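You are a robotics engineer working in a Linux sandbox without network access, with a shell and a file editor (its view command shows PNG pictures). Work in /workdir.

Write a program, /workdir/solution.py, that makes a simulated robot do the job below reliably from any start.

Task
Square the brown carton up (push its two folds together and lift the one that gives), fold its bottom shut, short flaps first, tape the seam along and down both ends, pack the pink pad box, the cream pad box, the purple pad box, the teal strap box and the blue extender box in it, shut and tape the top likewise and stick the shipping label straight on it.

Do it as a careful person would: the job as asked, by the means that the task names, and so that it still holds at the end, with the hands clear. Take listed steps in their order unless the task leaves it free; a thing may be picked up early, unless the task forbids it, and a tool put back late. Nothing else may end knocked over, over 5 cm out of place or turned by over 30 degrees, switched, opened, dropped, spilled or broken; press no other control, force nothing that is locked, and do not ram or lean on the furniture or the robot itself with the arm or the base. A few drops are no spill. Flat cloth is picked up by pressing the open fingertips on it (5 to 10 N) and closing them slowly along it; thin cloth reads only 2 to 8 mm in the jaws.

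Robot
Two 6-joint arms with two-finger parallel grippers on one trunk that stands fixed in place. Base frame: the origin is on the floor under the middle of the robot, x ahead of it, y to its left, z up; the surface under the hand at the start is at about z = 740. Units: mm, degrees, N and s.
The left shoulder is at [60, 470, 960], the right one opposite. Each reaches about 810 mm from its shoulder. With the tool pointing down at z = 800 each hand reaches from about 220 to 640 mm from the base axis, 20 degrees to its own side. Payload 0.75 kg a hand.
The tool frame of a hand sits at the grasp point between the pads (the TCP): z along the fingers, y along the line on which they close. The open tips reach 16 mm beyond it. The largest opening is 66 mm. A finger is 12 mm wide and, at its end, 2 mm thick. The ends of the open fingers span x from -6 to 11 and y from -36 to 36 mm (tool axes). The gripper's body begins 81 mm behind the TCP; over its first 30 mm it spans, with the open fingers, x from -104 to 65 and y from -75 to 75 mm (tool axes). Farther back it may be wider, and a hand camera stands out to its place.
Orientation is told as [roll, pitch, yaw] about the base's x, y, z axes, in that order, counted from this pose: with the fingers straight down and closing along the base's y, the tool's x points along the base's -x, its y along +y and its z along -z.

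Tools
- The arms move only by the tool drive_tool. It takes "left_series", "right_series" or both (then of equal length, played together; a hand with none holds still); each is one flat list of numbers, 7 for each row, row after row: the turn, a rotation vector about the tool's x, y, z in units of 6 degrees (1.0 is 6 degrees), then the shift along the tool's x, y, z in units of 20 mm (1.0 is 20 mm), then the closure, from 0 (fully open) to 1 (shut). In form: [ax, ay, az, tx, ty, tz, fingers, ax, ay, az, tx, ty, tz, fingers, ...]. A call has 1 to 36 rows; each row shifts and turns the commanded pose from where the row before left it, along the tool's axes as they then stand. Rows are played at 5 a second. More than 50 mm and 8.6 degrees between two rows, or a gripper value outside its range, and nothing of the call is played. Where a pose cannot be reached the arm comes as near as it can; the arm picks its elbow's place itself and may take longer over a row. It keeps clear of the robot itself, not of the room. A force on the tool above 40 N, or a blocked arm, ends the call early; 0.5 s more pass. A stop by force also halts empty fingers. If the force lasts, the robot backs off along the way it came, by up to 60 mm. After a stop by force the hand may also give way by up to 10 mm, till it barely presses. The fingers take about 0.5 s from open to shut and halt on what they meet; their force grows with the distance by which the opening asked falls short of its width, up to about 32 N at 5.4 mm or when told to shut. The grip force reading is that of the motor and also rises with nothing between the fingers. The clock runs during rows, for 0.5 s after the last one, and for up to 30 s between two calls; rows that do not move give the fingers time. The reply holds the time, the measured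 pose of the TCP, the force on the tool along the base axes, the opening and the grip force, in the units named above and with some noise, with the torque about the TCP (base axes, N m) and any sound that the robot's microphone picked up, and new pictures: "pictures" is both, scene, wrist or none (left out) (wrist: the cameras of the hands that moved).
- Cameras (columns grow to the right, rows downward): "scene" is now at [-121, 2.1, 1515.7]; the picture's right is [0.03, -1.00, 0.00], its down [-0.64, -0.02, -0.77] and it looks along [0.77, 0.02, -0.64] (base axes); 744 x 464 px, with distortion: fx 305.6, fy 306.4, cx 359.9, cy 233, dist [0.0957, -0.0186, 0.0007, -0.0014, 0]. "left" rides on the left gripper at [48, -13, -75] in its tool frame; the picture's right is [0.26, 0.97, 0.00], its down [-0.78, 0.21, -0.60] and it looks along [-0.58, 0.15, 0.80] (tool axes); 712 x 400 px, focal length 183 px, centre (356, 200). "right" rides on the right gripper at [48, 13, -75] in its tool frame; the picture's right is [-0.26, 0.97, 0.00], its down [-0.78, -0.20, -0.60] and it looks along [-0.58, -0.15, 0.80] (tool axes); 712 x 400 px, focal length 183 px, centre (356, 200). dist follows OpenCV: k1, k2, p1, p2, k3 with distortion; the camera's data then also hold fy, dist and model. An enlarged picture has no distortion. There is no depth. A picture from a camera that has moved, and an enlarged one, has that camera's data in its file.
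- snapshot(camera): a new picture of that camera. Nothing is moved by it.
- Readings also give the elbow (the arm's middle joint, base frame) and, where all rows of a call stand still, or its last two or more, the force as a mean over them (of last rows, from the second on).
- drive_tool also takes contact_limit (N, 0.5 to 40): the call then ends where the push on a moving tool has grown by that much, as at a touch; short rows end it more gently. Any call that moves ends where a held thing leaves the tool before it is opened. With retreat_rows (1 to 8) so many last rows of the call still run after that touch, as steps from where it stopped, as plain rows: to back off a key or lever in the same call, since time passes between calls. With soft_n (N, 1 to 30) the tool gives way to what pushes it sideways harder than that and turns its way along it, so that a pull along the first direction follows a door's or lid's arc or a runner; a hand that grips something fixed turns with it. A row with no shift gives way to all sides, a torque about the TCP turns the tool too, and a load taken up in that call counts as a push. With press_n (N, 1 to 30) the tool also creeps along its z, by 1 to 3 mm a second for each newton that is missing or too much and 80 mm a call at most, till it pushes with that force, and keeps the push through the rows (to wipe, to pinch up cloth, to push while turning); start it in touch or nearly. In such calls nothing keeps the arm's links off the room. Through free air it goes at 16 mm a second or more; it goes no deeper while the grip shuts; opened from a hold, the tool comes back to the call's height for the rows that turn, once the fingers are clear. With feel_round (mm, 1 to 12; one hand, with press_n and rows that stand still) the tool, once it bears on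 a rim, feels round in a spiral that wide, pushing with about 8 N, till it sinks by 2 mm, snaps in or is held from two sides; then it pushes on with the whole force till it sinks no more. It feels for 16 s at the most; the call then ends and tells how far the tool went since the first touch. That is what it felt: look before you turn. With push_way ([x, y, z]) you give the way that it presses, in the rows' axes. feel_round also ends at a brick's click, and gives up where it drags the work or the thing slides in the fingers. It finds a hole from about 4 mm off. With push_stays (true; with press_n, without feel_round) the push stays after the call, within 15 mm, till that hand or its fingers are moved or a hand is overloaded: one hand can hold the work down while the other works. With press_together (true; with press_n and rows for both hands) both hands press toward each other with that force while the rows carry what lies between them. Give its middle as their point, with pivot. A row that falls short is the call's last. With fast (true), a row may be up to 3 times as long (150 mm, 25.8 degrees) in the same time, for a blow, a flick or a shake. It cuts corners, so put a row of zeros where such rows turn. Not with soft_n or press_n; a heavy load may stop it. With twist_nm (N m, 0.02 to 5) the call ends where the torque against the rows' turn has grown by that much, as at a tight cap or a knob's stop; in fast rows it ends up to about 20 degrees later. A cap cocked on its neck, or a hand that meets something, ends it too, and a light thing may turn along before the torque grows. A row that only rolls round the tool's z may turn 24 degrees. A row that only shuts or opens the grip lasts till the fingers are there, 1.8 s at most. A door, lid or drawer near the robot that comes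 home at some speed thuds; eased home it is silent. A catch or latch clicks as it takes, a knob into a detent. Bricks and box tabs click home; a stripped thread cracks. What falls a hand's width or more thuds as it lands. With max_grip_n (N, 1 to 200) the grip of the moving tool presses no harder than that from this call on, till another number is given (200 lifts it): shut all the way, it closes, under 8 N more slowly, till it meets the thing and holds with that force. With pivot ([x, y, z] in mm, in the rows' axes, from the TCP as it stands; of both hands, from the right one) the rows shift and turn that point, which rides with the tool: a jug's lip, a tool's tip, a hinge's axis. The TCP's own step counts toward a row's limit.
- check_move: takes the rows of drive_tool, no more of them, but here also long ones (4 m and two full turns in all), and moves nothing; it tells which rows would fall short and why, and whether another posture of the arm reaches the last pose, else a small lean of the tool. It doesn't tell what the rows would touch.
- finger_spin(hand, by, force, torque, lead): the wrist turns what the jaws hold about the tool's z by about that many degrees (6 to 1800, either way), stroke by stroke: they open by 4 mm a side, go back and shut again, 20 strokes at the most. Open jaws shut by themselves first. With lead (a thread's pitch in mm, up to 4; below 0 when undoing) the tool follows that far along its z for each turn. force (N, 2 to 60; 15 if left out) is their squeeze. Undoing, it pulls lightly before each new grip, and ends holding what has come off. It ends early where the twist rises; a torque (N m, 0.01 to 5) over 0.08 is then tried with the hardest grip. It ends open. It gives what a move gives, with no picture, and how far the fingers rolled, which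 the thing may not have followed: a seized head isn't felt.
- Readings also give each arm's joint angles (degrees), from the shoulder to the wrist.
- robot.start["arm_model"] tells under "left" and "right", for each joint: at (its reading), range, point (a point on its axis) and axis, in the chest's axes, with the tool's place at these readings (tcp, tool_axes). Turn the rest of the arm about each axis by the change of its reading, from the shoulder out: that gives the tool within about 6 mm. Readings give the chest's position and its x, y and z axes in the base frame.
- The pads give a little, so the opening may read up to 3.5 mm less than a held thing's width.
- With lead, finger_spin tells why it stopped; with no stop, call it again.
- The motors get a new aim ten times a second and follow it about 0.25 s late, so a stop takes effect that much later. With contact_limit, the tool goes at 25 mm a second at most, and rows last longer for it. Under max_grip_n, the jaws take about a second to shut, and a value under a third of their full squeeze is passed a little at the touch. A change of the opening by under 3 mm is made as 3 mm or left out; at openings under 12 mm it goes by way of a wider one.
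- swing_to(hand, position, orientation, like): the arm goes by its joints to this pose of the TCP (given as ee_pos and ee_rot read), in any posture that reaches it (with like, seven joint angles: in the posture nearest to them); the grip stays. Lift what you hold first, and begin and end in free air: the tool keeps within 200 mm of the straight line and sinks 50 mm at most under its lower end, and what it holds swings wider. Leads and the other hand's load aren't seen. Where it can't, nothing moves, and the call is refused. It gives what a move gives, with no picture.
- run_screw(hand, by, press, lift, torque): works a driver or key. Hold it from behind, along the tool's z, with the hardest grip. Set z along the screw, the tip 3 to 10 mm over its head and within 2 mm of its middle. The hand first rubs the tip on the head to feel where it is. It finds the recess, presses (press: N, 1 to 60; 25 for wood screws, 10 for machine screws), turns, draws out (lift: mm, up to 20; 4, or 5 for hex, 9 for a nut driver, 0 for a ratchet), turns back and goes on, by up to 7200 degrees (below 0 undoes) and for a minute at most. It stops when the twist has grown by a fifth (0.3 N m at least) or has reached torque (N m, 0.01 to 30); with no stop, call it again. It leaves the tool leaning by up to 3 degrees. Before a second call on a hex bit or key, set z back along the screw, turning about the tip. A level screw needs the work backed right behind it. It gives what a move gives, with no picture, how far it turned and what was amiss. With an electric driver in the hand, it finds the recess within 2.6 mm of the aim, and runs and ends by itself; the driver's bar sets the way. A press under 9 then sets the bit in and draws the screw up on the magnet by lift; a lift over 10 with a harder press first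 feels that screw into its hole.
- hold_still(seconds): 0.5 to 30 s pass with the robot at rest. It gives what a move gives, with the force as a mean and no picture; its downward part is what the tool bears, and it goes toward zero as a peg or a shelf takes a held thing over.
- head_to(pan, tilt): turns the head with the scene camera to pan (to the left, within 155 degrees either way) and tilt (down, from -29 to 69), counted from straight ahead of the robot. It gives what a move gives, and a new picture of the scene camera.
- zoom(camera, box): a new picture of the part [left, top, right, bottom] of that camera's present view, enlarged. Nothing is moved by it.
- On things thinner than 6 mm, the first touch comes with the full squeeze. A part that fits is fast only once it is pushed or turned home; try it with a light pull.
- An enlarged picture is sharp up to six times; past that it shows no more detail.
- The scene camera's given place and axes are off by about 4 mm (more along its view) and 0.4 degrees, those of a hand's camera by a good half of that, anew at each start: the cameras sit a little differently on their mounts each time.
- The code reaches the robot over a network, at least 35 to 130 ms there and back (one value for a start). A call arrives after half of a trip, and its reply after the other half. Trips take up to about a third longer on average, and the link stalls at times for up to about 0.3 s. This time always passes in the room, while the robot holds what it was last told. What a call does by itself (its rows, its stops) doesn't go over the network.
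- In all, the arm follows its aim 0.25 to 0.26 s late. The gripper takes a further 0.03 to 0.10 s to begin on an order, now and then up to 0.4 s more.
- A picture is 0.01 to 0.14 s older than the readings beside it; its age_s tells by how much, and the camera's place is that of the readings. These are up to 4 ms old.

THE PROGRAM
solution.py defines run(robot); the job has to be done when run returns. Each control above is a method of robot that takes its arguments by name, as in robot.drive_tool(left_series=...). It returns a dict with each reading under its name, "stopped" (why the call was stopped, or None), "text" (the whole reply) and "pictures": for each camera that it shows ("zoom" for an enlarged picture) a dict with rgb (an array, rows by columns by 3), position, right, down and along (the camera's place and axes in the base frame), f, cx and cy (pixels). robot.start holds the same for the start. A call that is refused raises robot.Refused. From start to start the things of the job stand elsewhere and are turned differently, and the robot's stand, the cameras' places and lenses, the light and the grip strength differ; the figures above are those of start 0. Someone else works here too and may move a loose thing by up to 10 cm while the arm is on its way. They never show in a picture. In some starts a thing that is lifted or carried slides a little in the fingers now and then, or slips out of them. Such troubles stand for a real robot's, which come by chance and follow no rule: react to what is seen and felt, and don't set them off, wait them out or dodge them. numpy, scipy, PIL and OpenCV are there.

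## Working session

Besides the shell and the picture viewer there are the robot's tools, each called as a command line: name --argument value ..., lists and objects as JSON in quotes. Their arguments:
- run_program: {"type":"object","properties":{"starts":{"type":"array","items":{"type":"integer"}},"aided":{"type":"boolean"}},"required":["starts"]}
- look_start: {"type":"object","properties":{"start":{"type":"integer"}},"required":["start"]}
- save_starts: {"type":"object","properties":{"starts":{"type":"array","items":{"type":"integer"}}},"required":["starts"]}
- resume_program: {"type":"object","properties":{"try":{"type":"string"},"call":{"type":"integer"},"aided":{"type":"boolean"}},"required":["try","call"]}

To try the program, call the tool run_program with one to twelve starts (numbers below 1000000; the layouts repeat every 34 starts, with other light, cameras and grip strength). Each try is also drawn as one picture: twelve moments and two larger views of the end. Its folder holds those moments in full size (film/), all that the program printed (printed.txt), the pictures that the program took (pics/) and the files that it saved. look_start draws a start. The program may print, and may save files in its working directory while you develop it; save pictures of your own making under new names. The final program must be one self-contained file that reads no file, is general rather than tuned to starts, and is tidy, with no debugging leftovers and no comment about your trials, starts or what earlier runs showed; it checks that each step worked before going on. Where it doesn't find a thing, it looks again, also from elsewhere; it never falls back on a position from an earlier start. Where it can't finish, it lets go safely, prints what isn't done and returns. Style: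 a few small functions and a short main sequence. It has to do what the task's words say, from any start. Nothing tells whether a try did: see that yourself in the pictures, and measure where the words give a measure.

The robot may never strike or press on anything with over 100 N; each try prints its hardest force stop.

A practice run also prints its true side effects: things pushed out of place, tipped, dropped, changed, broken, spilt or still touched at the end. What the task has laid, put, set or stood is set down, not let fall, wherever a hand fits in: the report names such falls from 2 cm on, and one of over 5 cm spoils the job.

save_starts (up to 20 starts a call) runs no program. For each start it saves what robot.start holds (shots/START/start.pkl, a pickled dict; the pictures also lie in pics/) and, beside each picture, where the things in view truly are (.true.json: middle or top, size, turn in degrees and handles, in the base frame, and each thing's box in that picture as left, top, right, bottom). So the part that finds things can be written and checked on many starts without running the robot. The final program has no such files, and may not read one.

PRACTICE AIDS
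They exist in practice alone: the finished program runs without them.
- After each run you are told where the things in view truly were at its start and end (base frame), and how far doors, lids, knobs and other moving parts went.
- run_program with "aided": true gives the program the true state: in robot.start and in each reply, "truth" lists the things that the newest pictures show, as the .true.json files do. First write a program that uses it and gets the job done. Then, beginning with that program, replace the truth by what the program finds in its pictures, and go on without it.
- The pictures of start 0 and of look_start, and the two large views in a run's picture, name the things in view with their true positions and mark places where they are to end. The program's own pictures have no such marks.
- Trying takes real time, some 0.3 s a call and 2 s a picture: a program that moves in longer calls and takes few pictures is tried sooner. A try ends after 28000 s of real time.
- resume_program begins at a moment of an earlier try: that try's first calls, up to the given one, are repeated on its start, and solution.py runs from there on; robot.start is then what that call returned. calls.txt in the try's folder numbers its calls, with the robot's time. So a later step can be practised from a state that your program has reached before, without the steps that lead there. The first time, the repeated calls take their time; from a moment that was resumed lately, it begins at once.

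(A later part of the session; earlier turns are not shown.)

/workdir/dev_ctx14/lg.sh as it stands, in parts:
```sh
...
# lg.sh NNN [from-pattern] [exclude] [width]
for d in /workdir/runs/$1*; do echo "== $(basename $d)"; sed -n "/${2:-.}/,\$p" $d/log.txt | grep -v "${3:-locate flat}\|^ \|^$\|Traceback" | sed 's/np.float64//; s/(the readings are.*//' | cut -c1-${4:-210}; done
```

```bash
cd /workdir && sed -n 60,442p dev/core.py
```

```text
def spin(rotvec):
    return cv2.Rodrigues(np.radians(np.asarray(rotvec, float)))[0]


def turn(axis, deg):
    return spin(unit(axis) * deg)


def rotvec(R):
    return Rotation.from_matrix(R).as_rotvec(degrees=True)


def opening(mm):
    return 1 - mm / 66


def aim(z, y):
    """Tool axes with the fingers along z, closing as nearly as possible along y."""
    z = unit(z)
    y = unit(y - np.dot(y, z) * z)
    return np.column_stack([np.cross(y, z), y, z])


def between(a, b, share):
    return a[0] + (b[0] - a[0]) * share, a[1] @ spin(rotvec(a[1].T @ b[1]) * share)


def forward(hand, q):
    R = turn(Z, q[0]) @ turn(Y, q[1])
    elbow = SHOULDER[hand] + R @ vec(60, 0, 300)
    R = R @ turn(Y, q[2])
    wrist = elbow + 300 * R[:, 2]
    R = R @ turn(Z, q[3]) @ turn(Y, q[4]) @ turn(Z, q[5])
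    return wrist + 200 * R[:, 2], R


def inverse(hand, p, R, flipped=False, reach=605.9):
    """Joint angles for a pose; where the wrist would be beyond reach, those of the stretched arm."""
    w = p - 200 * R[:, 2] - SHOULDER[hand]
    upper, fore = np.hypot(60, 300), 300.0
    d = min(norm(w), reach)
    lean = np.degrees(np.arctan2(np.hypot(w[0], w[1]), w[2]))
    shoulder = lean - np.degrees(np.arccos((upper**2 + d**2 - fore**2) / (2 * upper * d)) + np.arctan2(60, 300))
    forearm = lean + np.degrees(np.arccos((fore**2 + d**2 - upper**2) / (2 * fore * d)))
    M = (turn(Z, heading(w)) @ turn(Y, forearm)).T @ R
    roll, pitch, twist = heading(M[:, 2]), np.degrees(np.arccos(np.clip(M[2, 2], -1, 1))), heading([-M[2, 0], M[2, 1]])
    if flipped:
        roll, pitch, twist = wrap(roll + 180), -pitch, wrap(twist + 180)
    return vec(heading(w), shoulder, forearm - shoulder, roll, pitch, twist)


def shifted(hand, q, by):
    """The change of the first three joints that shifts the tool by so much."""
    return np.linalg.solve(np.column_stack([forward(hand, q + d)[0] - forward(hand, q)[0] for d in np.eye(6)[:3]]), by)


def next_joints(hand, p, R, last):
    """Joint angles for a pose close to the last ones. Where a straight wrist would make the forearm spin, the tool stays a little turned."""
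    q = min((inverse(hand, p, R, flipped, 602) for flipped in (False, True)), key=lambda q: abs(wrap(q[3] - last[3])))
    q = last + wrap(q - last)
    excess = q[3] - np.clip(q[3], last[3] - 3 * abs(q[4]), last[3] + 3 * abs(q[4]))
    if excess and q[2] > 40:
        q[3:] = q[3] - excess, q[4] * cos(excess), q[5] + excess
        q[:3] += shifted(hand, q, p - forward(hand, q)[0])
    return q


def slack(hand, p, R, flipped=False):
    """Degrees left to the nearest joint limit, to the stretched elbow or to the straight wrist."""
    q = inverse(hand, p, R, flipped)
    return min((q - JOINT_RANGE[0]).min(), (JOINT_RANGE[1] - q).min(), q[2] - 20, abs(q[4]) - 5)


def ease(hand, way, flipped):
    """The least slack along straight lines through some poses."""
    poses = [between(a, b, k / 6) for a, b in zip(way, way[1:]) for k in range(6)] + [way[-1][:2]]
    jump = np.abs(np.diff([inverse(hand, *pose, flipped) for pose in poses], axis=0)).max(initial=0)
    return min(slack(hand, *pose, flipped) for pose in poses) - max(0, jump - 60)


def comfort(hand, poses):
    """The least slack over some poses, in the posture that suits them best."""
    return max(min(slack(hand, *pose[:2], flipped) for pose in poses) for flipped in (False, True))


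def rising(hand, pose, flipped):
    """Poses from this one up into the free air: straight up if the arm can do that, else with the wrist held still."""
    path = [(pose[0] + up * Z, pose[1]) for up in np.arange(0, max(1, FREE_AIR + 35 - pose[0][2]), 35)]
    if ease(hand, [path[0], path[-1]], flipped) > 8:
        return path
    q, path = inverse(hand, *pose[:2], flipped), path[:1]
    while path[-1][0][2] < FREE_AIR and len(path) < 16:
        p = path[-1][0]
        out = (p - SHOULDER[hand]) * vec(1, 1, 0)
        drift = np.clip(35 - norm(out) / 10, -16, 16) * np.interp(p[2], [900, 1100], [0.25, 1])
        step = shifted(hand, q, 32 * Z + drift * unit(out))
        q[:3] += step / max(1, np.abs(step).max() / 7)
        path.append(forward(hand, q))
    return path


# ---------------------------------------------------------------- the robot

class Arm:
    """One arm: its calibration, its last reading and the pose that it is told to hold."""

    def __init__(self, hand):
        self.hand = hand
        self.errors = np.zeros(15)  # joint zeros, place of the base, turn and shift of the camera
        self.closure, self.sense, self.source = OPEN, np.zeros(6), None

    def update(self, reply):
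        get = lambda name: np.array(reply[f"{self.hand}_{name}"], float)
        self.read = get("ee_pos"), Rotation.from_euler("xyz", get("ee_rot"), degrees=True).as_matrix() @ DOWN
        self.joints = np.delete(get("joint angles"), 2) * MIRROR[self.hand]
        self.force, self.width = get("force"), float(get("gripper_width"))
        self.flipped = self.joints[4] < 0

    def corrected(self, read, joints, errors):
        (p0, R0), (p1, R1) = forward(self.hand, joints), forward(self.hand, joints + errors[:6])
        return read[0] + p1 - p0 + errors[6:9], R1 @ R0.T @ read[1]

    @property
    def pose(self):
        return self.corrected(self.read, self.joints, self.errors)

    def rest(self):
        """Takes the measured pose as the commanded one, as the robot does after a stop."""
        self.told, self.goal, self.aimed, self.trim, self.load = self.read, self.pose, self.joints, np.zeros(6), 0

    @property
    def miss(self):
        """The shift and the turn that would take the tool to its goal."""
        return np.r_[self.goal[0] - self.pose[0], rotvec(self.goal[1] @ self.pose[1].T)]

    def order(self, p, R, near):
        """What to ask for, against zero errors, sag and friction, so that the tool truly gets to (p, R) in a posture near that one."""
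        q = next_joints(self.hand, p + self.trim[:3] - self.errors[6:9], spin(self.trim[3:]) @ R, near + self.errors[:6]) - self.errors[:6]
        q = np.clip(q, *(JOINT_RANGE + [[2, 2, 14, 2, 1.5, 2], [-2] * 6]))
        heights = np.array([at[2] + vec(-100, 16) * axes[2, 2] for at, axes in (forward(self.hand, q + d) for d in np.eye(7, 6))])
        to_mass, to_tips = (heights[6] - heights[:6]).T / np.radians(1000)
        q += np.degrees(self.load * to_tips / STIFFNESS)
        self.sense = np.clip(self.sense + (q - self.aimed) / 0.15, -1, 1)
        self.goal, self.aimed = (p, R), q
        sag = vec(0, 3, 0, 3.3, 3.3, 0) * to_mass + vec(0, -0.2, 0.5, 0, 0, 0)
        friction = vec(0.2, 0.35 + 1.25 * abs(to_mass[1]), 0.45, 0.18, 0.2, 0.2)
        return forward(self.hand, q - sag + friction * self.sense)


class Rig:
    """Moves the arms to true poses in the base frame and takes calibrated pictures."""

    def __init__(self, robot):
        self.robot = robot
        self.arms = {hand: Arm(hand) for hand in HANDS}
        self.left, self.right = self.arms.values()
        self.scene_errors = np.zeros(6)
        self.white, self.places, self.attempt = {}, {}, 0
        self.scene = self.edge = self.gun_home = self.work_place = None
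        for arm in self.arms.values():
            arm.update(robot.start)
            arm.rest()

    def call(self, name, **args):
        try:
            reply = getattr(self.robot, name)(**args)
        except self.robot.Refused as refusal:
            raise Refused(str(refusal)) from None
        if "left_ee_pos" in reply:
            for arm in self.arms.values():
                arm.update(reply)
        return reply

    def drive(self, arms, name, **args):
        """Makes a call that moves these arms, and fails if they did not get through it. Returns the sounds heard."""
        try:
            reply = self.call(name, **args)
            if reply["stopped"] or "out of reach" in reply["text"]:
                raise Failed(f"a move was cut short: {reply['stopped'] or 'out of reach'}")
        except Failed:
            for arm in arms:
                arm.rest()
            raise
        return [word for line in reply["text"].splitlines() if line.startswith("heard:") for word in line.replace(",", " ").split()[1:]]

    def swing(self, arm, p, R, flips=(False,)):
        """Takes the arm by its joints to a pose, in the nearest of these postures, arching over the lower of the two ends."""
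        start = arm.joints
        end = min((inverse(arm.hand, p, R, flipped) for flipped in flips), key=lambda q: norm(q - start))
        legs = int(np.abs(end - start).max() // (65 if start[4] * end[4] > 0 else 35)) + 1
        shares, done, floor = np.linspace(0, 1, legs + 1)[1:].tolist(), 0.0, min(arm.pose[0][2], p[2])
        arm.trim = np.zeros(6)
        while shares:
            q = start + (end - start) * shares[0]
            while shares[0] < 1 and forward(arm.hand, q)[0][2] < floor and q[1] > JOINT_RANGE[0, 1] + 10:
                q[1] -= 3
            arm.told = arm.order(*forward(arm.hand, q), q - arm.errors[:6])
            like = np.insert(q * MIRROR[arm.hand], 2, 0)
            angles = Rotation.from_matrix(arm.told[1] @ DOWN).as_euler("xyz", degrees=True)
            try:
                self.drive([arm], "swing_to", hand=arm.hand, position=arm.told[0].tolist(), orientation=angles.tolist(), like=like.tolist())
                done = shares.pop(0)
            except Refused:
                if (shares[0] - done) * legs < 0.2:
                    raise
                shares.insert(0, (done + shares[0]) / 2)

    def play(self, paths, **options):
        """Plays one pose a row for each arm in paths. Returns the sounds heard."""
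        count, heard = max(map(len, paths.values())), []
        for first in range(0, count, 36):
            series = {}
            for arm, path in paths.items():
                rows = series[f"{arm.hand}_series"] = []
                for i in range(first, min(count, first + 36)):
                    p, R, *closure = path[min(i, len(path) - 1)]
                    arm.closure = closure[0] if closure else arm.closure
                    p, R = arm.order(p, R, arm.aimed)
                    shift, twist = arm.told[1].T @ (p - arm.told[0]), rotvec(arm.told[1].T @ R)
                    shift, twist = shift / max(1, norm(shift) / 49.5), twist / max(1, norm(twist) / 8.5)
                    arm.told = arm.told[0] + arm.told[1] @ shift, arm.told[1] @ spin(twist)
                    rows += [*(twist / 6).tolist(), *(shift / 20).tolist(), float(arm.closure)]
            heard += self.drive(paths, "drive_tool", **series, **options)
        return heard

    def move(self, ways, step=40, **options):
        """Takes each arm along straight lines through its list of poses, all in time with each other."""
        paths = {arm: [arm.goal] for arm in ways}
        for leg in range(max(map(len, ways.values()))):
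            ends = {arm: way[min(leg, len(way) - 1)] for arm, way in ways.items()}
            starts = {arm: path[-1] for arm, path in paths.items()}
            rows = max(max(norm(ends[a][0] - starts[a][0]) / step, norm(rotvec(starts[a][1].T @ ends[a][1])) / 7.5) for a in ways)
            rows = max(1, int(np.ceil(rows)))
            for arm, end in ends.items():
                paths[arm] += [(*between(starts[arm], end, (i + 1) / rows), *end[2:]) for i in range(rows)]
        return self.play({arm: path[1:] for arm, path in paths.items()}, **options)

    def go(self, arm, *way, **options):
        return self.move({arm: way}, **options)

    def shift(self, arm, by, **options):
        return self.go(arm, (arm.goal[0] + by, arm.goal[1]), **options)

    def leave(self, *arms):
        """Lifts the arms into the free air."""
        paths = {arm: rising(arm.hand, arm.goal, arm.flipped)[1:] for arm in arms if arm.goal[0][2] < FREE_AIR}
        if paths:
            self.play(paths)

    def enter(self, ways):
        """Brings each arm from above to the first of its poses, in the posture that suits them all."""
        self.leave(*ways)
        paths = {}
        for arm, way in ways.items():
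            flipped = ease(arm.hand, way, True) > ease(arm.hand, way, False)
            paths[arm] = [(*pose, *way[0][2:]) for pose in rising(arm.hand, way[0], flipped)[::-1]]
            self.swing(arm, *paths[arm][0][:2], [flipped])
        return self.play(paths)

    def settle(self, *arms, within=1.5, tries=3, ways=1):
        """Trims the command till the soft joints have truly brought each tool to its goal, in these ways of the six."""
        for _ in range(tries):
            off = [arm for arm in arms if norm(arm.miss * ways) > within]
            if not off:
                break
            for arm in off:
                arm.trim = np.clip(arm.trim + 0.8 * arm.miss * ways, -20, 20)
            self.play({arm: [arm.goal] * 2 for arm in off})

    def press_in(self, poses, depths, lag):
        """Takes arms through poses(depth), depth by depth, till they trail by lag in all or meet a firm push. Returns that depth."""
        for depth in depths:
            self.move({arm: [pose] for arm, pose in poses(depth).items()}, step=5)
            ways = {arm: unit(pose[0] - arm.goal[0]) for arm, pose in poses(depth + 1).items()}
            note(f"   press {depth}", [(round(arm.miss[:3] @ way), round(norm(arm.force))) for arm, way in ways.items()])
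            if sum(arm.miss[:3] @ way for arm, way in ways.items()) > lag or max(norm(arm.force) for arm in ways) > 31:
                break
        return depth

    def bear(self, arm, load):
        """Presses the fingertips straight down with so many newtons, by bending each soft joint as far as that takes."""
        for arm.load in np.linspace(arm.load, load, 3)[1:]:
            self.play({arm: [arm.goal] * 2})

    def grip(self, arm, closure, **options):
        """Moves the fingers. A stop by force halts them but eases the arm, so they get a second go."""
        with suppress(Failed):
            return self.play({arm: [(*arm.goal, closure)] * 3}, **options)
        self.play({arm: [(*arm.goal, closure)] * 3}, **options)

    def take(self, arm, source, force=200):
        """Grips a thing that can be set down again at the pose source."""
        arm.source = source
        self.grip(arm, SHUT, max_grip_n=force)

    def release(self, arm, width):
        arm.source = None
        self.grip(arm, opening(width), max_grip_n=200)

    def look_ahead(self):
        self.scene = View(self, "scene", self.call("head_to", pan=0, tilt=45)["pictures"]["scene"])

    def snap(self, camera):
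        return View(self, camera, self.call("snapshot", camera=camera)["pictures"][camera])

    def zoom(self, points, view=None, margin=0.12):
        """An enlarged picture of the part of a camera's view that holds these points."""
        view = view or self.scene
        pixels, size = view.project(points), np.array(view.rgb.shape[1::-1])
        middle, span = (pixels.max(0) + pixels.min(0)) / 2, np.ptp(pixels, axis=0)
        half = size / 2 * np.clip((span / size).max() * (1 + 2 * margin), 1 / 6, 0.9)
        middle = np.clip(middle, half, size - half)
        box = [int(round(c)) for c in (*(middle - half), *(middle + half))]
        return View(self, view.camera, self.call("zoom", camera=view.camera, box=box)["pictures"]["zoom"])


# ---------------------------------------------------------------- pictures

class View:
    """A picture, with its colours balanced and its camera put where it truly is."""

    def __init__(self, rig, camera, picture):
        self.camera, self.rgb = camera, picture["rgb"]
        self.focal = vec(picture["f"], picture.get("fy", picture["f"]))
        self.centre = vec(picture["cx"], picture["cy"]) - 0.5
        self.dist = np.array(picture.get("dist", np.zeros(5)), float)
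        axes = np.column_stack([picture["right"], picture["down"], picture["along"]])
        self.given = np.array(picture["position"], float), Rotation.from_matrix(axes).as_matrix()
        self.arm = rig.arms.get(camera)
        if self.arm:
            self.read, self.joints = self.arm.read, self.arm.joints
        self.place(self.arm.errors if self.arm else rig.scene_errors)
        if camera not in rig.white:
            rig.white[camera] = white_of(self.rgb)
        self.colour = cv2.GaussianBlur(self.rgb.astype(np.float32), (0, 0), 0.8) / rig.white[camera]

    def place(self, errors):
        p, R = self.given
        if self.arm:
            self.tool = self.arm.corrected(self.read, self.joints, errors)
            carry = self.tool[1] @ self.read[1].T
            p, R = self.tool[0] + carry @ (p - self.read[0]), carry @ R
        self.eye, self.axes = p + R @ errors[-3:], R @ spin(errors[-6:-3])

    def project(self, points):
        local = (np.reshape(points, (-1, 3)) - self.eye) @ self.axes
        xy = local[:, :2] / np.maximum(local[:, 2:], 1.0)
        r2 = np.minimum((xy**2).sum(1, keepdims=True), 3.0)
        return self.centre + self.focal * xy * (1 + self.dist[0] * r2 + self.dist[1] * r2**2)

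    def onto(self, pixels, z):
        """The points at height z that these pixels show."""
        xy = seen = (np.reshape(pixels, (-1, 2)) - self.centre) / self.focal
        for _ in range(6):
            r2 = (xy**2).sum(1, keepdims=True)
            xy = seen / (1 + self.dist[0] * r2 + self.dist[1] * r2**2)
        rays = np.c_[xy, np.ones(len(xy))] @ self.axes.T
        return self.eye + rays * (z - self.eye[2]) / np.minimum(rays[:, 2:], -1e-3)

    def sample(self, image, pixels):
        """Values of an image at these pixels; not a number outside it."""
        maps = np.reshape(pixels, (-1, np.shape(pixels)[-2], 2)).astype(np.float32)
        values = cv2.remap(image, maps[..., 0], maps[..., 1], cv2.INTER_LINEAR, borderValue=(np.nan,) * 3)
        return values.reshape(np.shape(pixels)[:-1] + image.shape[2:])


def white_of(rgb):
    """The camera's colour cast, from the grey room that fills most of a wide picture."""
    pixels = cv2.blur(rgb.astype(np.float32), (5, 5)).reshape(-1, 3) + 1
    pixels = pixels[(pixels.mean(1) > np.percentile(pixels.mean(1), 50)) & (pixels.max(1) < 250)]
    tint = np.log(pixels / pixels[:, 1:2])
    grey = np.median(tint, axis=0)
    for reach in (0.2, 0.1, 0.05):
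        near = np.abs(tint - grey).max(1) < reach
        grey = np.median(tint[near], axis=0) if near.any() else grey
    return (np.exp(grey) * np.median(pixels[near, 1] if near.any() else pixels[:, 1])).astype(np.float32)


def tints(colour):
    """Brightness, red against blue, and green against both."""
    r, g, b = np.moveaxis(np.log(np.maximum(colour, 0) + 0.02), -1, 0)
    return colour.max(-1), r - b, g - (r + b) / 2
```

```bash
cd /workdir && sed -n 1,330p dev/plan.py | grep -v '^$' | sed -n 1,290p
```

```text
# ---------------------------------------------------------------- poses of the hands
HAND = np.vstack([block((-6, 8), (-36, 36), (16,)), block((-15, 15), (-44, 44), (-20,)), block((-30, 30), (-58, 58), (-55,)),
                  block((-35, 35), (-75, -38, 0, 38, 75), (-81, -105)), block((65,), (-27, 0, 27), (-63, -92)),
                  block((-104,), (-23, 23), (-100, -138)), block((-35, 35), (-35, 35), (-150, -200))])  # its corners, fingers open
TIPPED = 14.0
HOLD = 16.0  # the newtons with which the left hand keeps the carton in place
SLIDE = 95.0  # how far the carton is taken away from the goods while its walls rise
CREEP = vec(-9, -7, -4.5)  # how the carton gives way while its flaps are folded
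SLOTS = {"pink": (62, 7), "cream": (0, 4), "purple": (-62, 7), "teal": (31, 45), "blue": (-31, 45)}  # along the carton, and above the table
GUN_GRIP = vec(-76, -27, -2), aim(vec(sin(34), 0, -cos(34)), Y)  # the hand, from the middle of the tape gun's roll
GUN_HUNG = GUN_GRIP[0], turn(Y, -6) @ GUN_GRIP[1]  # the same, once the gun has sagged in the jaws
def tip(p, R, *closure):
    """The pose that puts the fingertips at p."""
    return (p - 16 * R[:, 2], R, *closure)
def raised(pose, by):
    return (pose[0] + by * Z, *pose[1:])
def on_flat(hand, flat, up):
    """Shut fingertips on this hand's part of the flat carton, leaning toward their shoulder as far as their reach needs."""
    middle, R = frame(flat, TABLE + up)
    p = middle + R @ (vec(-115, -85, 11) if hand == "left" else vec(110, 0, 13.5))
    out = (p - SHOULDER[hand]) * vec(1, 1, 0)
    lean = np.interp(norm(out), [480, 680], [0, 33])
    return tip(p + 8 * sin(lean) * Z, turn(Z, heading(out)) @ aim(vec(sin(lean), 0, -cos(lean)), Y), SHUT)
def behind_fold(flat, angle, slide=0.0, up=0.0):
    """The left fingertips behind the carton's left fold, leaning away from the wall that rises there and toward their shoulder."""
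    (middle, R), tilt = frame(flat), np.interp(angle, [64, 90], [22, 50])
    axes = turn(Z, np.clip(-70 - flat[2], 0, 25)) @ aim(vec(sin(tilt), 0, -cos(tilt)), Y)
    return tip(middle + R @ vec(slide - 220, -10, up), R @ axes, SHUT)
def at_fold(flat, angle, press, slide=0.0):
    """The right fingertips pressed on the carton's right fold, which has risen by angle."""
    (middle, R), share = frame(flat), np.interp(angle, [50, 90], [0, 1])
    tilt = 12 - 37 * share
    p = vec(33 + slide, -10, -1) + (170 - press) * vec(cos(angle), 0, sin(angle)) - 8 * share * vec(sin(tilt - 18), 0, cos(tilt - 18))
    return tip(middle + R @ p, R @ aim(vec(-sin(tilt), 0, -cos(tilt)), -Y), SHUT)
def clasp(hand, middle, R, swing, gap):
    """Open fingertips on this hand's end wall. R's x runs to the right end; swing leans the hand from straight down toward R's y."""
    inward = R[:, 0] * (1 if hand == "left" else -1)
    along = R @ vec(0, sin(swing), -cos(swing))
    z, x = sin(83) * inward + cos(83) * along, sin(83) * along - cos(83) * inward
    return tip(middle - (LONG + 2 + gap) * inward, aim(z, np.cross(z, x)), opening(44))
def own_end(hand, R):
    """The carton's axes as this hand sees them, with x running inward from its end."""
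    return R if hand == "left" else R @ turn(Z, 180)
def short_flap(hand, rim, R, angle):
    """Shut fingertips that have pushed this hand's short flap in by that angle."""
    R, lean = own_end(hand, R), np.interp(angle, [0, 90, 130], [45, 40, 30])
    touch = vec(3.5 - LONG, 0, -4) + turn(Y, angle) @ vec(-6, 0, 55)
    return tip(rim + R @ touch, R @ aim(vec(sin(lean), 0, -cos(lean)), Y), SHUT)
def long_flap(hand, rim, R, angle, inset, height, *closure):
    """Fingertips on both faces of a long flap (the left hand's is the near one) that is turned in by angle."""
    R, flap = own_end(hand, R), turn(X, -angle)
    p = vec(inset - LONG, 3.5 - WIDE, 0) + flap @ vec(0, -1.75, height)
    return tip(rim + R @ p, R @ flap @ aim(vec(1, 0, -1), Y), *closure)
def far_flap(rim, R, angle, press=0.0):
    """The right hand's shut fingertips on the middle of the far flap, which they have pushed in by angle."""
    touch = vec(0, WIDE - 3.5, -press) + turn(X, angle) @ vec(0, 8, 58)
    share = np.interp(angle, [40, 90], [0, 1])
    return tip(rim + R @ touch, R @ turn(X, -10 * share) @ turn(Y, 40 - 12 * share) @ aim(-Z, -Y), SHUT)
def near_flap(rim, R, angle, inset=62.0):
    """The left hand's open fingers, nearly level. One has pushed the near flap in by angle; at 90 they span the seam."""
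    touch = vec(inset - LONG, 36.5 - WIDE, 8) + turn(X, -angle) @ vec(0, -3.5, 52)
    return tip(rim + R @ touch, R @ turn(Z, 22) @ aim(vec(cos(24), 0, -sin(24)), Y), OPEN)
def beyond_seam(rim, R):
    """The left hand's fingertips on the far flap, clear of the tape gun's way."""
    return tip(rim + R @ vec(-98, 70, 8), R @ turn(Z, -27) @ aim(vec(cos(19), 0, -sin(19)), Y), opening(18))
def on_gun(place, grip=GUN_GRIP):
    """The hand on the handle of the tape gun that lies at this place."""
    middle, R = frame(place, TABLE + GUN_LEVEL)
    return middle + R @ grip[0], R @ grip[1]
def gun_on(rim, R, along, height, lean, grip):
    """The hand's pose when the gun's roller is at this place over the seam and its handle leans to the left by lean.
    A handle that leans far is also tipped toward the robot, which keeps the hand within easy reach.
    """
    axes = R @ turn(X, np.interp(lean, [25, 46], [0, TIPPED])) @ turn(Y, -lean) @ np.column_stack([-Z, X, -Y])
    return rim + R @ vec(along, 0, height) + axes @ (grip[0] - ROLLER), axes @ grip[1]
def stroke(rim, R, grip):
    """The corners of the hand's way when it tapes."""
    stops = (LONG + 30, 40, 20), (LONG + 25, -28, 9), (LONG - 4, 22, 14), (-100, 12, 12), (-LONG - 24, 2, 47), (-LONG, -28, 52)
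    poses = [gun_on(rim, R, *at, grip) for at in stops]
    return [*poses[:2], gun_on(rim, R, LONG, -28, 9, (grip[0], grip[1] @ turn(Z, 20))), *poses[2:]]
def on_box(name, place, foot, lean=20, tilt=0):
    """Fingertips on the long sides of a box that stands so high off the table. They point along its heading by lean."""
    top, R = frame(place, TABLE + foot + GOODS[name][2])
    return tip(top + R @ vec(8, 0, -16), R @ turn(X, tilt) @ aim(vec(sin(lean), 0, -cos(lean)), Y))
def in_slot(name, carton_place, up=0.0):
    """The right hand with a box so far over its place in the carton, leaning so as to keep clear of the flaps."""
    along, foot = SLOTS[name]
    place = carton_place + turn(Z, carton_place[2]) @ vec(along, np.interp(up, [30, 80], [6, 18]), 90)
    return on_box(name, place, foot + up + abs(along) / 12, 20, -along / 5)
def on_label(place, level, along, up, tilt, gap=0.0):
    """Fingers above and below the near end of a label, pointing along it and down by tilt. The lower tip is at along and up."""
    middle, R = frame(place, level)
    axes = R @ aim(vec(cos(tilt), 0, -sin(tilt)), Z)
    return tip(middle + R @ vec(along, 0, up) + gap / 2 * axes[:, 1], axes, opening(gap))
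def on_top(place, along, up):
    """The right hand's open fingertips side by side on the label that lies at this place on the carton."""
    middle, R = frame(place, TABLE + UNDER["top"] + 2 * DEEP + 3.5)
    return tip(middle + R @ vec(along, 0, up), R @ aim(-Z, -Y), opening(46))
# ---------------------------------------------------------------- choosing places
STAND = 182.0  # the x at which the robot's own base plate ends
BULK = {"stand": [block((0, STAND + 10), (-700, 700), (40, 103))], "goods board": cuboid(*BOARD),
        "label": [block((-57, 80), (-70, 70), (0, 75))],
        "tape gun": [block((-54, 54), (-22, 22), (0, 58)), block((-38, 38), (-38, 38), (0, 58)), block((-22, 22), (-54, 54), (0, 58)),
                     block((-190, -40), (-38, -16), (0, 46)), block((40, 117), (-73, -25), (0, 58))],
        **{name: cuboid(*size, 8) for name, size in GOODS.items()}}
def room(points, bulks):
    """The least distance from some points to some blocks, each given with its place."""
    least = np.inf
    for solids, place in bulks:
        origin, R = frame(place)
        local = (points - origin) @ R
        for solid in solids:
            outside = np.maximum(solid.min(0) - local, local - solid.max(0))
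            least = min(least, (np.linalg.norm(np.maximum(outside, 0), axis=1) + np.minimum(outside.max(1), 0)).min())
    return least
def in_the_way(rig, *but):
    return [(BULK[name], place) for name, place in {**rig.places, "stand": vec(0, 0, 0)}.items() if name in BULK and name not in but]
def corners_of(*poses, fingers=66):
    hand = HAND - (HAND[:, 2:] > -60) * np.sign(HAND) * vec(0, 33 - fingers / 2, 0)
    return np.vstack([hand @ pose[1].T + pose[0] for pose in poses])
def footprint(place, half_length, half_width):
    xs, ys = np.linspace(-half_length, half_length, 13), np.linspace(-half_width, half_width, 9)
    return placed([np.vstack([block(xs, ys[[0, -1]], (4,)), block(xs[[0, -1]], ys, (4,))])], *place)[0]
def best(candidates, margins, enough=np.inf):
    """The candidate whose least margin is the greatest, or the first one with enough of it."""
    found = -np.inf, None
    for candidate in candidates:
        least = np.inf
        for margin in margins(candidate):
            least = min(least, margin)
            if least <= found[0]:
                break
        else:
            found = least, candidate
            if least >= enough:
                break
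    note(f"  best {found[0]:.0f} {found[1]}")
    return found[1]
def squaring_place(rig, flat):
    """The nearest place from which both hands get at the flat carton's folds, with the left arm stiff against the push."""
    def margins(place):
        lefts, right = [behind_fold(place, 0), behind_fold(place, 76, SLIDE, 10), behind_fold(place, 90, SLIDE, 10)], at_fold(place, 2, -13)
        yield 52 - heading(lefts[0][0] - SHOULDER["left"]) + place[2]
        yield comfort("left", lefts) * 0.7
        yield footprint(place, 140, DEEP)[:, 0].min() - rig.edge + 8
        yield footprint(place, 206, 137)[:, 0].min() - STAND
        yield room(corners_of(*lefts, fingers=0), in_the_way(rig)) + 3
        yield room(corners_of(right, fingers=0), in_the_way(rig))
        yield room(footprint(place, 206, 137), in_the_way(rig)) + 3
        yield room(footprint((flat + place) / 2, 206, 137), in_the_way(rig)) + 10
    turns = np.arange(0, max(1, -78 - flat[2]), 7)
    shifts = sorted(block(range(-60, 61, 10), range(-100, 21, 20), turns), key=lambda shift: norm(shift * vec(1, 1, 2)))
    return best([flat + turn(Z, flat[2]) @ shift for shift in shifts], margins, 8)
def gun_margins(place, height, gun):
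    """How far the carton is from the tape gun, and from the hand that takes it."""
    yield room(footprint(place, LONG, WIDE), [(BULK["tape gun"], gun)]) / 2
    yield room(corners_of(on_gun(gun), fingers=45), [(cuboid(2 * LONG, 2 * WIDE, height), place)]) / 2
def taping_margins(rig, place, height):
    """How well the hands can hold and tape a carton of this height, and fetch the gun past it."""
    rim, R = frame(place, TABLE + height)
    yield (footprint(place, LONG, WIDE)[:, 0].min() - rig.edge + 50) / 2
    yield comfort("right", stroke(rim, R, GUN_HUNG))
    yield inverse("right", *stroke(rim, R, GUN_HUNG)[-2])[2] - 35
    yield comfort("left", [beyond_seam(rim, R)])
    yield from gun_margins(place, height, rig.places["tape gun"])
def closing_margins(rig, place, height):
    """How well both hands can fold the flaps of a carton of this height, and then tape them."""
    rim, R = frame(place, TABLE + height)
    yield room(footprint(place, LONG, WIDE) + 40 * Z, in_the_way(rig)) / 2
    yield room(footprint(place, LONG, WIDE), in_the_way(rig)) / 2
    yield from taping_margins(rig, place + CREEP, height)
    for hand in HANDS:
        last = [near_flap(rim, R, 0), near_flap(rim, R, 90)] if hand == "left" else [far_flap(rim, R, 25), far_flap(rim, R, 90)]
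        yield comfort(hand, last + [short_flap(hand, rim, R, 105), long_flap(hand, rim, R, 0, 40, 100), long_flap(hand, rim, R, 50, 40, 0)])
def clasp_margins(rig, place, before, after):
    """How well both hands get at the end walls, and turn with them, between two holds: each across the carton and above the table."""
    middle, R = frame(place)
    for hand in HANDS:
        poses = [clasp(hand, middle + R @ vec(0, across, height + up), R, swing, gap)
                 for (across, height), swing, gap, up in ((before, 90, 25, 0), (after, 0, -8, 0), (after, 0, 8, 0), (after, 0, 20, 35))]
        yield room(corners_of(*poses), in_the_way(rig))
        yield max(ease(hand, poses, flipped) for flipped in (False, True)) + 5
def work_place(margins):
    """The best place for closing the carton."""
    rough = best(block(range(320, 461, 20), range(-80, -281, -20), range(-54, -91, -6)), margins)
    return best(rough + block((0, -10, 10), (0, -10, 10), (0, -2, 2)), margins)
def bottom_up_place(rig):
    def margins(place):
        yield from closing_margins(rig, place, 2 * DEEP + FLAP)
        yield from clasp_margins(rig, place, (55, DEEP + FLAP), (55, DEEP + FLAP))
        yield from clasp_margins(rig, place + CREEP, (-50, DEEP + FLAP + 15), (55, DEEP + FLAP))
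    return work_place(margins)
def upright_place(rig):
    def margins(place):
        yield from closing_margins(rig, place, 2 * DEEP + 3.5)
        yield from gun_margins(place + CREEP, 2 * DEEP + 7, rig.gun_home)
        yield comfort("right", [in_slot(name, place, up) for name in ("pink", "purple") for up in (0, 215)])
        yield from clasp_margins(rig, place, (-34, WIDE + 55), (55, DEEP + 37))
    return work_place(margins)
def grasp_margins(rig, hand, name, place, lean):
    """How well a hand gets at a box that stands at this place."""
    pose = on_box(name, place, foot_at(rig, place), lean)
    yield room(corners_of(pose), in_the_way(rig, name, "goods board") + [(carton(3.5, FLAP), rig.places["carton"])]) + 5
    yield comfort(hand, [pose, raised(pose, 70)])
def grasp_choice(rig, hand, name, leans):
    """A box's place, headed away from the end that suits a hand best, the lean for it and how well that does."""
    margins = lambda choice: grasp_margins(rig, hand, name, *choice)
    choice = best([(rig.places[name] + end * Z, lean) for lean in leans for end in (0, 180)], margins, 10)
    return (*choice, min(margins(choice)))
def relay_place(rig, name, lean):
    """Where the left hand can set a box down for the right one: on the table or well on the board."""
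    others = in_the_way(rig, name, "goods board") + [(carton(3.5, FLAP), rig.places["carton"])]
    def margins(place):
        rim = footprint(place, *np.divide(GOODS[name][:2], 2))
        yield place[0] - rig.edge - 25
        yield room(footprint(place, GOODS[name][0] / 2, 40) + 20 * Z, others)
        yield board_margin(rig, place) - 25 if foot_at(rig, place) else room(rim, [(BULK["goods board"], rig.places["goods board"])]) + 8
        yield from grasp_margins(rig, "right", name, place, 20)
        yield from grasp_margins(rig, "left", name, place, lean)
    return best(sorted(block(range(260, 521, 15), range(-120, 121, 15), range(-60, 61, 20)), key=lambda place: norm(place - vec(310, 20, 20))), margins, 20)
def board_margin(rig, place):
    """How far a place lies inside the goods board."""
    middle, R = frame(rig.places["goods board"])
    return (np.divide(BOARD[:2], 2) - np.abs((frame(place)[0] - middle) @ R)[:2]).min()
def foot_at(rig, place):
    return BOARD[2] * (board_margin(rig, place) > 0)
def label_tilt(rig):
    """The flattest tilt at which the right hand gets at the label past the carton."""
    def margins(tilt):
        poses = [on_label(rig.places["label"], TABLE + LABEL_LEVEL, along, -6, tilt, 36) for along in (-68, -43)]
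        yield room(corners_of(*poses, fingers=36), in_the_way(rig, "label") + [(carton(3.5, 3.5), rig.places["carton"])])
        yield comfort("right", poses)
    return best(range(25, 70, 5), margins, 12)
```

```bash
cd /workdir && f(){ sed -n "$2p" runs/100_start$1/log.txt | grep -v '^ \|^$' | sed 's/np.float64//; s/(the readings are[^C]*//; s/\.0\b//g; s/  */ /g; s/\[ /[/g' | cut -c1-250; }; echo 70; f 70 86,97; f 70 428,436; echo 72; f 72 70,81; echo 73; f 73 313,321; echo 75; f 75 58,72; echo 79; f 79 298,308
```

```text
70
[191] locate carton with its bottom shut scene [361.3 -230.4 -77.7] score 0.60 match 0.46
[192] locate carton with its bottom open scene [361.4 -230.2 -77.8] score 0.87 match 0.96
[193] locate carton with its bottom open scene [361.6 -230.1 -77.7] score 0.87 match 0.97
[202] locate carton with its bottom open scene [361.6 -230. -77.7] score 0.87 match 0.99
[204] short C [277, -246, 876] -77 tilt 90 back.wall=91 left.b=93 left.wall=89 right.b=105 right.wall=89
[211] rolled C [285, -241, 876] -78 tilt 90 back.b=50 back.wall=91 front.b=48 left.b=92 left.wall=89 right.b=91 right.wall=89
[216] behind C [275, -244, 876] -80 tilt 90 back.b=25 back.wall=90 front.b=49 left.b=90 left.wall=90 right.b=87
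[217] ! drive_tool ['stopped in row 18 (right hand): the force on the tool passed its limit at 40 N 
[217] FAILED close a move was cut short: stopped in row 18 (right hand): the force on the tool passed its limit at 40 N C [270, -246, 876] -80 tilt 90 back.b=90 back.wall=90 front.b=50 left.b=90 left.wall=90 right.b=90 right.wall=90
[217] where L p[267. -155. 940.] e[1.4 -1. 3.9] er[-0.8 -0.8 -0.9] F[1. -2. -0.] w3 R p[399.7 -231.4 952.3] e[0. 0. 0.] er[0. 0. 0.] F[0. -1. 3.] w0
[237] locate carton with its bottom open scene [352.3 -229.5 -84.7] score 0.62 match 0.44
[237] locate carton with its bottom loose scene [343.8 -231.6 -79.6] score 0.84 match 0.65
[1029] locate carton with its top open scene [342.4 -234.4 -80. ] score 0.77 match 0.92
[1031] short C [429, -215, 792] -79 tilt 90 back.wall=90 left.b=90 left.t=90 left.wall=90 right.b=90 right.t=103 right.wall=90
[1037] rolled C [433, -212, 792] -79 tilt 90 back.t=48 back.wall=90 front.t=50 left.b=90 left.t=91 left.wall=90 right.b=90 right.t=91 right.wall=90
[1042] behind C [426, -220, 792] -81 tilt 90 back.t=49 back.wall=90 front.b=90 front.t=25 left.b=90 left.t=89 left.wall=90 right.t=88 right.wall=90
[1043] ! drive_tool ['stopped in row 18 (right hand): the force on the tool passed its limit at 45 N 
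[1043] FAILED close a move was cut short: stopped in row 18 (right hand): the force on the tool passed its limit at 45 N C [425, -222, 792] -82 tilt 90 back.t=49 back.wall=90 front.b=90 front.t=90 left.b=90 left.t=90 left.wall=90 right.t=90 right.wal
[1043] where L p[252.7 -155.9 856.6] e[3. -1.6 3.5] er[-0.9 -0.4 -0.5] F[-4. 6. 1.] w2.8 R p[379.7 -236.4 867.8] e[0. 0. 0.] er[0. 0. 0.] F[-4. -3. 3.] w0
[1063] locate carton with its top open scene [330.1 -233.7 -82.8] score 0.63 match 0.51
[1063] locate carton with its top loose scene [328.1 -233.4 -82.4] score 0.81 match 0.73
72
[148] locate carton with its bottom shut scene [353.3 -223.2 -80.7] score 0.55 match 0.38
[149] locate carton with its bottom open scene [348.4 -224.2 -78.1] score 0.88 match 0.87
[150] locate carton with its bottom open scene [348.4 -224.5 -77.9] score 0.88 match 0.86
[159] locate carton with its bottom open scene [348.4 -224.1 -78.2] score 0.84 match 0.88
[161] short C [261, -238, 876] -77 tilt 90 back.wall=92 left.b=92 left.wall=88 right.b=104 right.wall=88
[166] rolled C [267, -232, 876] -80 tilt 90 back.b=50 back.wall=90 front.b=46 left.b=93 left.wall=90 right.b=92 right.wall=90
[171] behind C [258, -234, 876] -81 tilt 90 back.b=25 back.wall=89 front.b=48 left.b=92 left.wall=91 right.b=88
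[172] ! drive_tool ['stopped in row 18 (right hand): the force on the tool passed its limit at 40 N 
[172] FAILED close a move was cut short: stopped in row 18 (right hand): the force on the tool passed its limit at 40 N C [251, -236, 876] -82 tilt 90 back.b=90 back.wall=89 front.b=49 left.b=92 left.wall=91 right.b=90 right.wall=91
[172] where L p[252.8 -148.6 938.7] e[0.1 -0.5 2.6] er[-1.1 -1.7 -1.2] F[-1. 3. -0.] w4.1 R p[388.7 -226. 950.1] e[0. 0. 0.] er[0. 0. 0.] F[2. -0. 4.] w0
[192] locate carton with its bottom open scene [287.1 -213. -59.3] score 0.64 match 0.29
[192] locate carton with its bottom loose scene [319.7 -214.1 -81.4] score 0.76 match 0.64
73
[659] locate carton with its top open scene [406.5 -185.2 -72.4] score 0.80 match 0.98
[668] locate carton with its top open scene [406.5 -185.2 -72.5] score 0.76 match 0.97
[670] short C [484, -157, 792] -72 tilt 90 back.wall=90 left.b=90 left.t=89 left.wall=90 right.b=90 right.t=102 right.wall=90
[677] rolled C [489, -155, 792] -72 tilt 90 back.t=48 back.wall=90 front.t=50 left.b=90 left.t=92 left.wall=90 right.b=90 right.t=93 right.wall=90
[682] behind C [479, -182, 792] -78 tilt 90 back.t=49 back.wall=90 front.t=19 left.b=90 left.t=89 left.wall=90 right.b=90 right.t=87 right.wall=90
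[683] ! drive_tool ['stopped in row 18 (right hand): the force on the tool passed its limit at 46 N 
[683] FAILED close a move was cut short: stopped in row 18 (right hand): the force on the tool passed its limit at 46 N C [472, -188, 792] -80 tilt 90 back.t=49 back.wall=90 front.t=88 left.b=90 left.t=90 left.wall=90 right.b=90 right.t=90 right.wall
[683] where L p[303. -120.4 854. ] e[-1. -2.1 0.9] er[-0.9 -1.4 -1.2] F[2. -0. 1.] w3 R p[447.7 -192.7 867.4] e[0. 0. 0.] er[0. 0. 0.] F[-7. -4. 3.] w0
[702] locate carton with its top open scene [375. -198.9 -81. ] score 0.60 match 0.57
75
[138] locate lying carton scene [423.6 -197.8 -75.2] score 0.67 match 0.58
[138] locate carton with its bottom open scene [376.3 -210.3 -75. ] score 0.82 match 0.94
[138] CK turn_bottom_up t=185.9 C [286, -232, 876] -75 tilt 90 back.wall=89 right.wall=91
[139] locate carton with its bottom open scene [376.5 -210.2 -75. ] score 0.84 match 0.94
[139] locate carton with its bottom loose scene [376.6 -209.9 -75. ] score 0.56 match 0.51
[139] locate carton with its bottom shut scene [376.6 -210. -75. ] score 0.58 match 0.46
[140] locate carton with its bottom open scene [376.5 -210.1 -75. ] score 0.84 match 0.94
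[141] locate carton with its bottom open scene [376.5 -210.2 -75. ] score 0.84 match 0.93
[150] locate carton with its bottom open scene [376.6 -210.3 -75. ] score 0.81 match 0.93
[152] short C [286, -232, 876] -75 tilt 90 back.wall=90 left.b=95 left.wall=90 right.b=102 right.wall=90
[159] rolled C [293, -230, 876] -77 tilt 90 back.b=49 back.wall=90 front.b=48 left.b=93 left.wall=90 right.b=92 right.wall=90
[164] ! drive_tool ['stopped in row 3 (right hand): the force on the tool passed its limit at 40 N 
[164] FAILED close a move was cut short: stopped in row 3 (right hand): the force on the tool passed its limit at 40 N C [287, -244, 897] -91 tilt 80 back.b=-14 back.wall=92 front.b=46 left.b=92 left.wall=88 right.b=85 right.wall=88
[164] where L p[295. -141.1 951.5] e[17.9 -2.4 15.3] er[-3.2 -3.7 0.9] F[-3. 2. 1.] w7 R p[456.2 -332.5 1010.3] e[0. 0. 0.] er[0. 0. 0.] F[3. 1. 2.] w24.2
[183] locate carton with its bottom open scene [292.4 -316.7 -105.9] score 0.71 match 0.36
79
[649] locate carton with its top open scene [405. -189.7 -72. ] score 0.74 match 0.89
[650] locate carton with its top open scene [405.4 -189.6 -72.3] score 0.74 match 0.87
[659] locate carton with its top open scene [405.1 -189.7 -72. ] score 0.70 match 0.91
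[661] short C [478, -169, 792] -71 tilt 90 left.b=90 left.t=94 left.wall=92 right.b=90 right.t=99 right.wall=92
[667] rolled C [483, -170, 792] -73 tilt 90 back.t=48 back.wall=88 front.t=49 left.t=92 left.wall=92 right.b=90 right.t=92 right.wall=92
[672] behind C [496, -135, 860] -65 tilt 104 back.t=63 back.wall=90 front.t=-4 left.b=90 left.t=90 left.wall=90 right.t=88 right.wall=90
[673] ! drive_tool ['stopped in row 4 (right hand): the force on the tool passed its limit at 40 N 
[673] FAILED close a move was cut short: stopped in row 4 (right hand): the force on the tool passed its limit at 40 N C [488, -143, 848] -66 tilt 102 back.t=61 back.wall=90 front.t=-4 left.b=90 left.t=89 left.wall=90 right.t=88 right.wall=90
[673] where L p[307.4 -121.7 859.5] e[4.7 1.2 6.4] er[0. 2.8 1.1] F[-1. 2. 2.] w3.7 R p[517.5 -212.6 932. ] e[0. 0. 0.] er[0. 0. 0.] F[-17. -4. -3.] w4.9
[693] locate carton with its top open scene [401. -161. -70.9] score 0.74 match 0.75
[693] locate carton with its top loose scene [400. -161.3 -70.4] score 0.60 match 0.58
```

```bash
cd /workdir && cat dev/off.py | head -70; cat dev/crop.py | head -20; ls runs/100_start70 | head -30; ls runs/100_start70/pics | wc -l; sed -n 214,219p runs/100_start70/calls.txt | cut -c1-300
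```

```text
"""offline helpers: exec(open('/workdir/dev/off.py').read())"""
import os,pickle,json,glob
for p in ('core','vision','plan'): exec(open(f'/workdir/dev/{p}.py').read())
np.set_printoptions(precision=1,suppress=True,linewidth=200)
note=print
class Fake:
    def __init__(s,n): s.start=pickle.load(open(f'/workdir/shots/{n}/start.pkl','rb'))
def startview(n,cam='scene'):
    r=Fake(n); g=Rig(r); return g,View(g,cam,r.start['pictures'][cam])
LAY=json.load(open('/workdir/dev/layouts.json')); LAY=[LAY[str(i)] for i in range(34)]
exec(open('/workdir/dev/clear.py').read())
class FakeRig:
    def __init__(s,n): s.edge=json.load(open('/workdir/dev/lay2.json'))[n]['edge']; s.places={k:np.array(v,float) for k,v in json.load(open('/workdir/dev/lay2.json'))[n]['places'].items()}

def state(g): return ''
def loadview(run,pic,ck='cal',ckrun=None):
    d=pickle.load(open(f'/workdir/runs/{ckrun or run}/ck_{ck}.pkl','rb'))[0]
    g=Rig(Fake(0)); g.scene_errors=d['scene_errors']; g.white=d['white']; g.places=d['places']; g.edge=d['edge']
    j=json.load(open(f'/workdir/runs/{run}/pics/{pic}.json')); j['rgb']=cv2.imread(f'/workdir/runs/{run}/pics/{pic}.png')[:,:,::-1].copy()
    return g,j
def draw(view,solids,name='/workdir/view/a.png'):
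    im=np.ascontiguousarray(view.rgb[:,:,::-1]); im=cv2.resize(im,None,fx=2,fy=2); b,n=outline(view,solids)
    for p in view.project(b@np.vstack(solids)): cv2.circle(im,tuple(int(c) for c in np.round((p+.5)*2-.5)),1,(0,255,0),-1)
    cv2.imwrite(name,im)
def drawfit(view,name,place,out,solids=None):
    t=Target(view,SHAPES[name][0]); S=placed(solids or SHAPES[name][1],*place); im=np.ascontiguousarray(view.rgb[:,:,::-1])
    im[t.layers[...,1]>.5]=im[t.layers[...,1]>.5]//2+(60,0,60)
    b,n=outline(view,S)
    for p in view.project(b@np.vstack(S)): cv2.circle(im,tuple(int(c) for c in np.round(p)),2,(0,0,255),-1)
    b,n,seen,k=find_edges(t,S,4); m=((view.project(b@np.vstack(S))-seen)*n).sum(1)
    for p,e in zip(view.project(b@np.vstack(S)),m): cv2.circle(im,tuple(int(c) for c in np.round(p)),2,(0,255,0) if abs(e)<2.5 else (0,255,255),-1)
    cv2.imwrite(out,im)
def loadck(run,ck,pic):
    d,st=pickle.load(open(f'/workdir/runs/{run}/ck_{ck}.pkl','rb')); g,j=loadview(run,pic,ck)
    for h in HANDS: g.arms[h].__dict__.update(d['_arms'][h])
    g.truth=d['truth']; return g,View(g,'scene',j),st
def overlay(t,S,out,scale=1.6,reach=4):
    view=t.view; im=np.ascontiguousarray(view.rgb[:,:,::-1]); im=cv2.resize(im,None,fx=scale,fy=scale); at=lambda p:tuple(int(c) for c in np.round((p+.5)*scale-.5))
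    b,n=outline(view,S)
    for p in view.project(b@np.vstack(S)): cv2.circle(im,at(p),1,(255,0,0),-1)
    b,n,seen,k=find_edges(t,S,reach); m=((view.project(b@np.vstack(S))-seen)*n).sum(1)
    for p,e in zip(view.project(b@np.vstack(S)),m): cv2.circle(im,at(p),2,(0,255,0) if abs(e)<2.5 else (0,255,255),-1)
    cv2.imwrite(out,im)
def held_gun(arm, grip):
    p, R = arm.pose
    return p - R @ grip[1].T @ grip[0], R @ grip[1].T
def picof(run,call):
    """name of the picture taken by this call (full runs only)"""
    calls=[int(l.split()[0]) for l in open(f'/workdir/runs/{run}/calls.txt') if l.split()[-1] in('zoom','snapshot','head_to')]
    pics=[os.path.basename(f)[:-4] for f in sorted(glob.glob(f'/workdir/runs/{run}/pics/*.png'),key=lambda f:int(os.path.basename(f).split('_')[0])) if not os.path.basename(f).startswith('000')]
    return pics[calls.index(call)]
def ckcall(run,ck): return int(open(f'/workdir/runs/{run}/ck_{ck}.txt').read().split()[0])
"""crop.py cols file:x0,y0,x1,y1 ... -> view/a.png (each crop scaled to 400 high)"""
import sys
from PIL import Image, ImageDraw
cols=int(sys.argv[1]); ims=[]
for a in sys.argv[2:]:
    f,b=a.split(':'); i=Image.open(f).convert('RGB').crop([int(c) for c in b.split(',')]); s=min(400/i.height,400/i.width); i=i.resize((int(i.width*s),int(i.height*s)),Image.LANCZOS)
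    ImageDraw.Draw(i).text((2,2),f.replace('runs/','').replace('pics/',''),fill=(255,255,0)); ims.append(i)
W=Image.new('RGB',(400*cols,400*((len(ims)+cols-1)//cols)))
for k,i in enumerate(ims): W.paste(i,((k%cols)*400,(k//cols)*400))
W.save('/workdir/view/a.png')
at.pkl
calls.txt
ck_blue.pkl
ck_blue.txt
ck_bottom.pkl
ck_bottom.txt
ck_calibrate.pkl
ck_calibrate.txt
ck_cream.pkl
ck_cream.txt
ck_held_bottom+.pkl
ck_held_bottom+.txt
ck_held_bottom.pkl
ck_held_bottom.txt
ck_held_top+.pkl
ck_held_top+.txt
ck_held_top.pkl
ck_held_top.txt
ck_lay_on_side.pkl
ck_lay_on_side.txt
ck_pink.pkl
ck_pink.txt
ck_purple.pkl
ck_purple.txt
ck_square_up.pkl
ck_square_up.txt
ck_stand_upright.pkl
ck_stand_upright.txt
ck_survey.pkl
ck_survey.txt
504
214 301.3 s drive_tool
215 303.1 s drive_tool
216 306.9 s drive_tool
217 311.4 s drive_tool
218 311.5 s snapshot
219 312.9 s drive_tool
```

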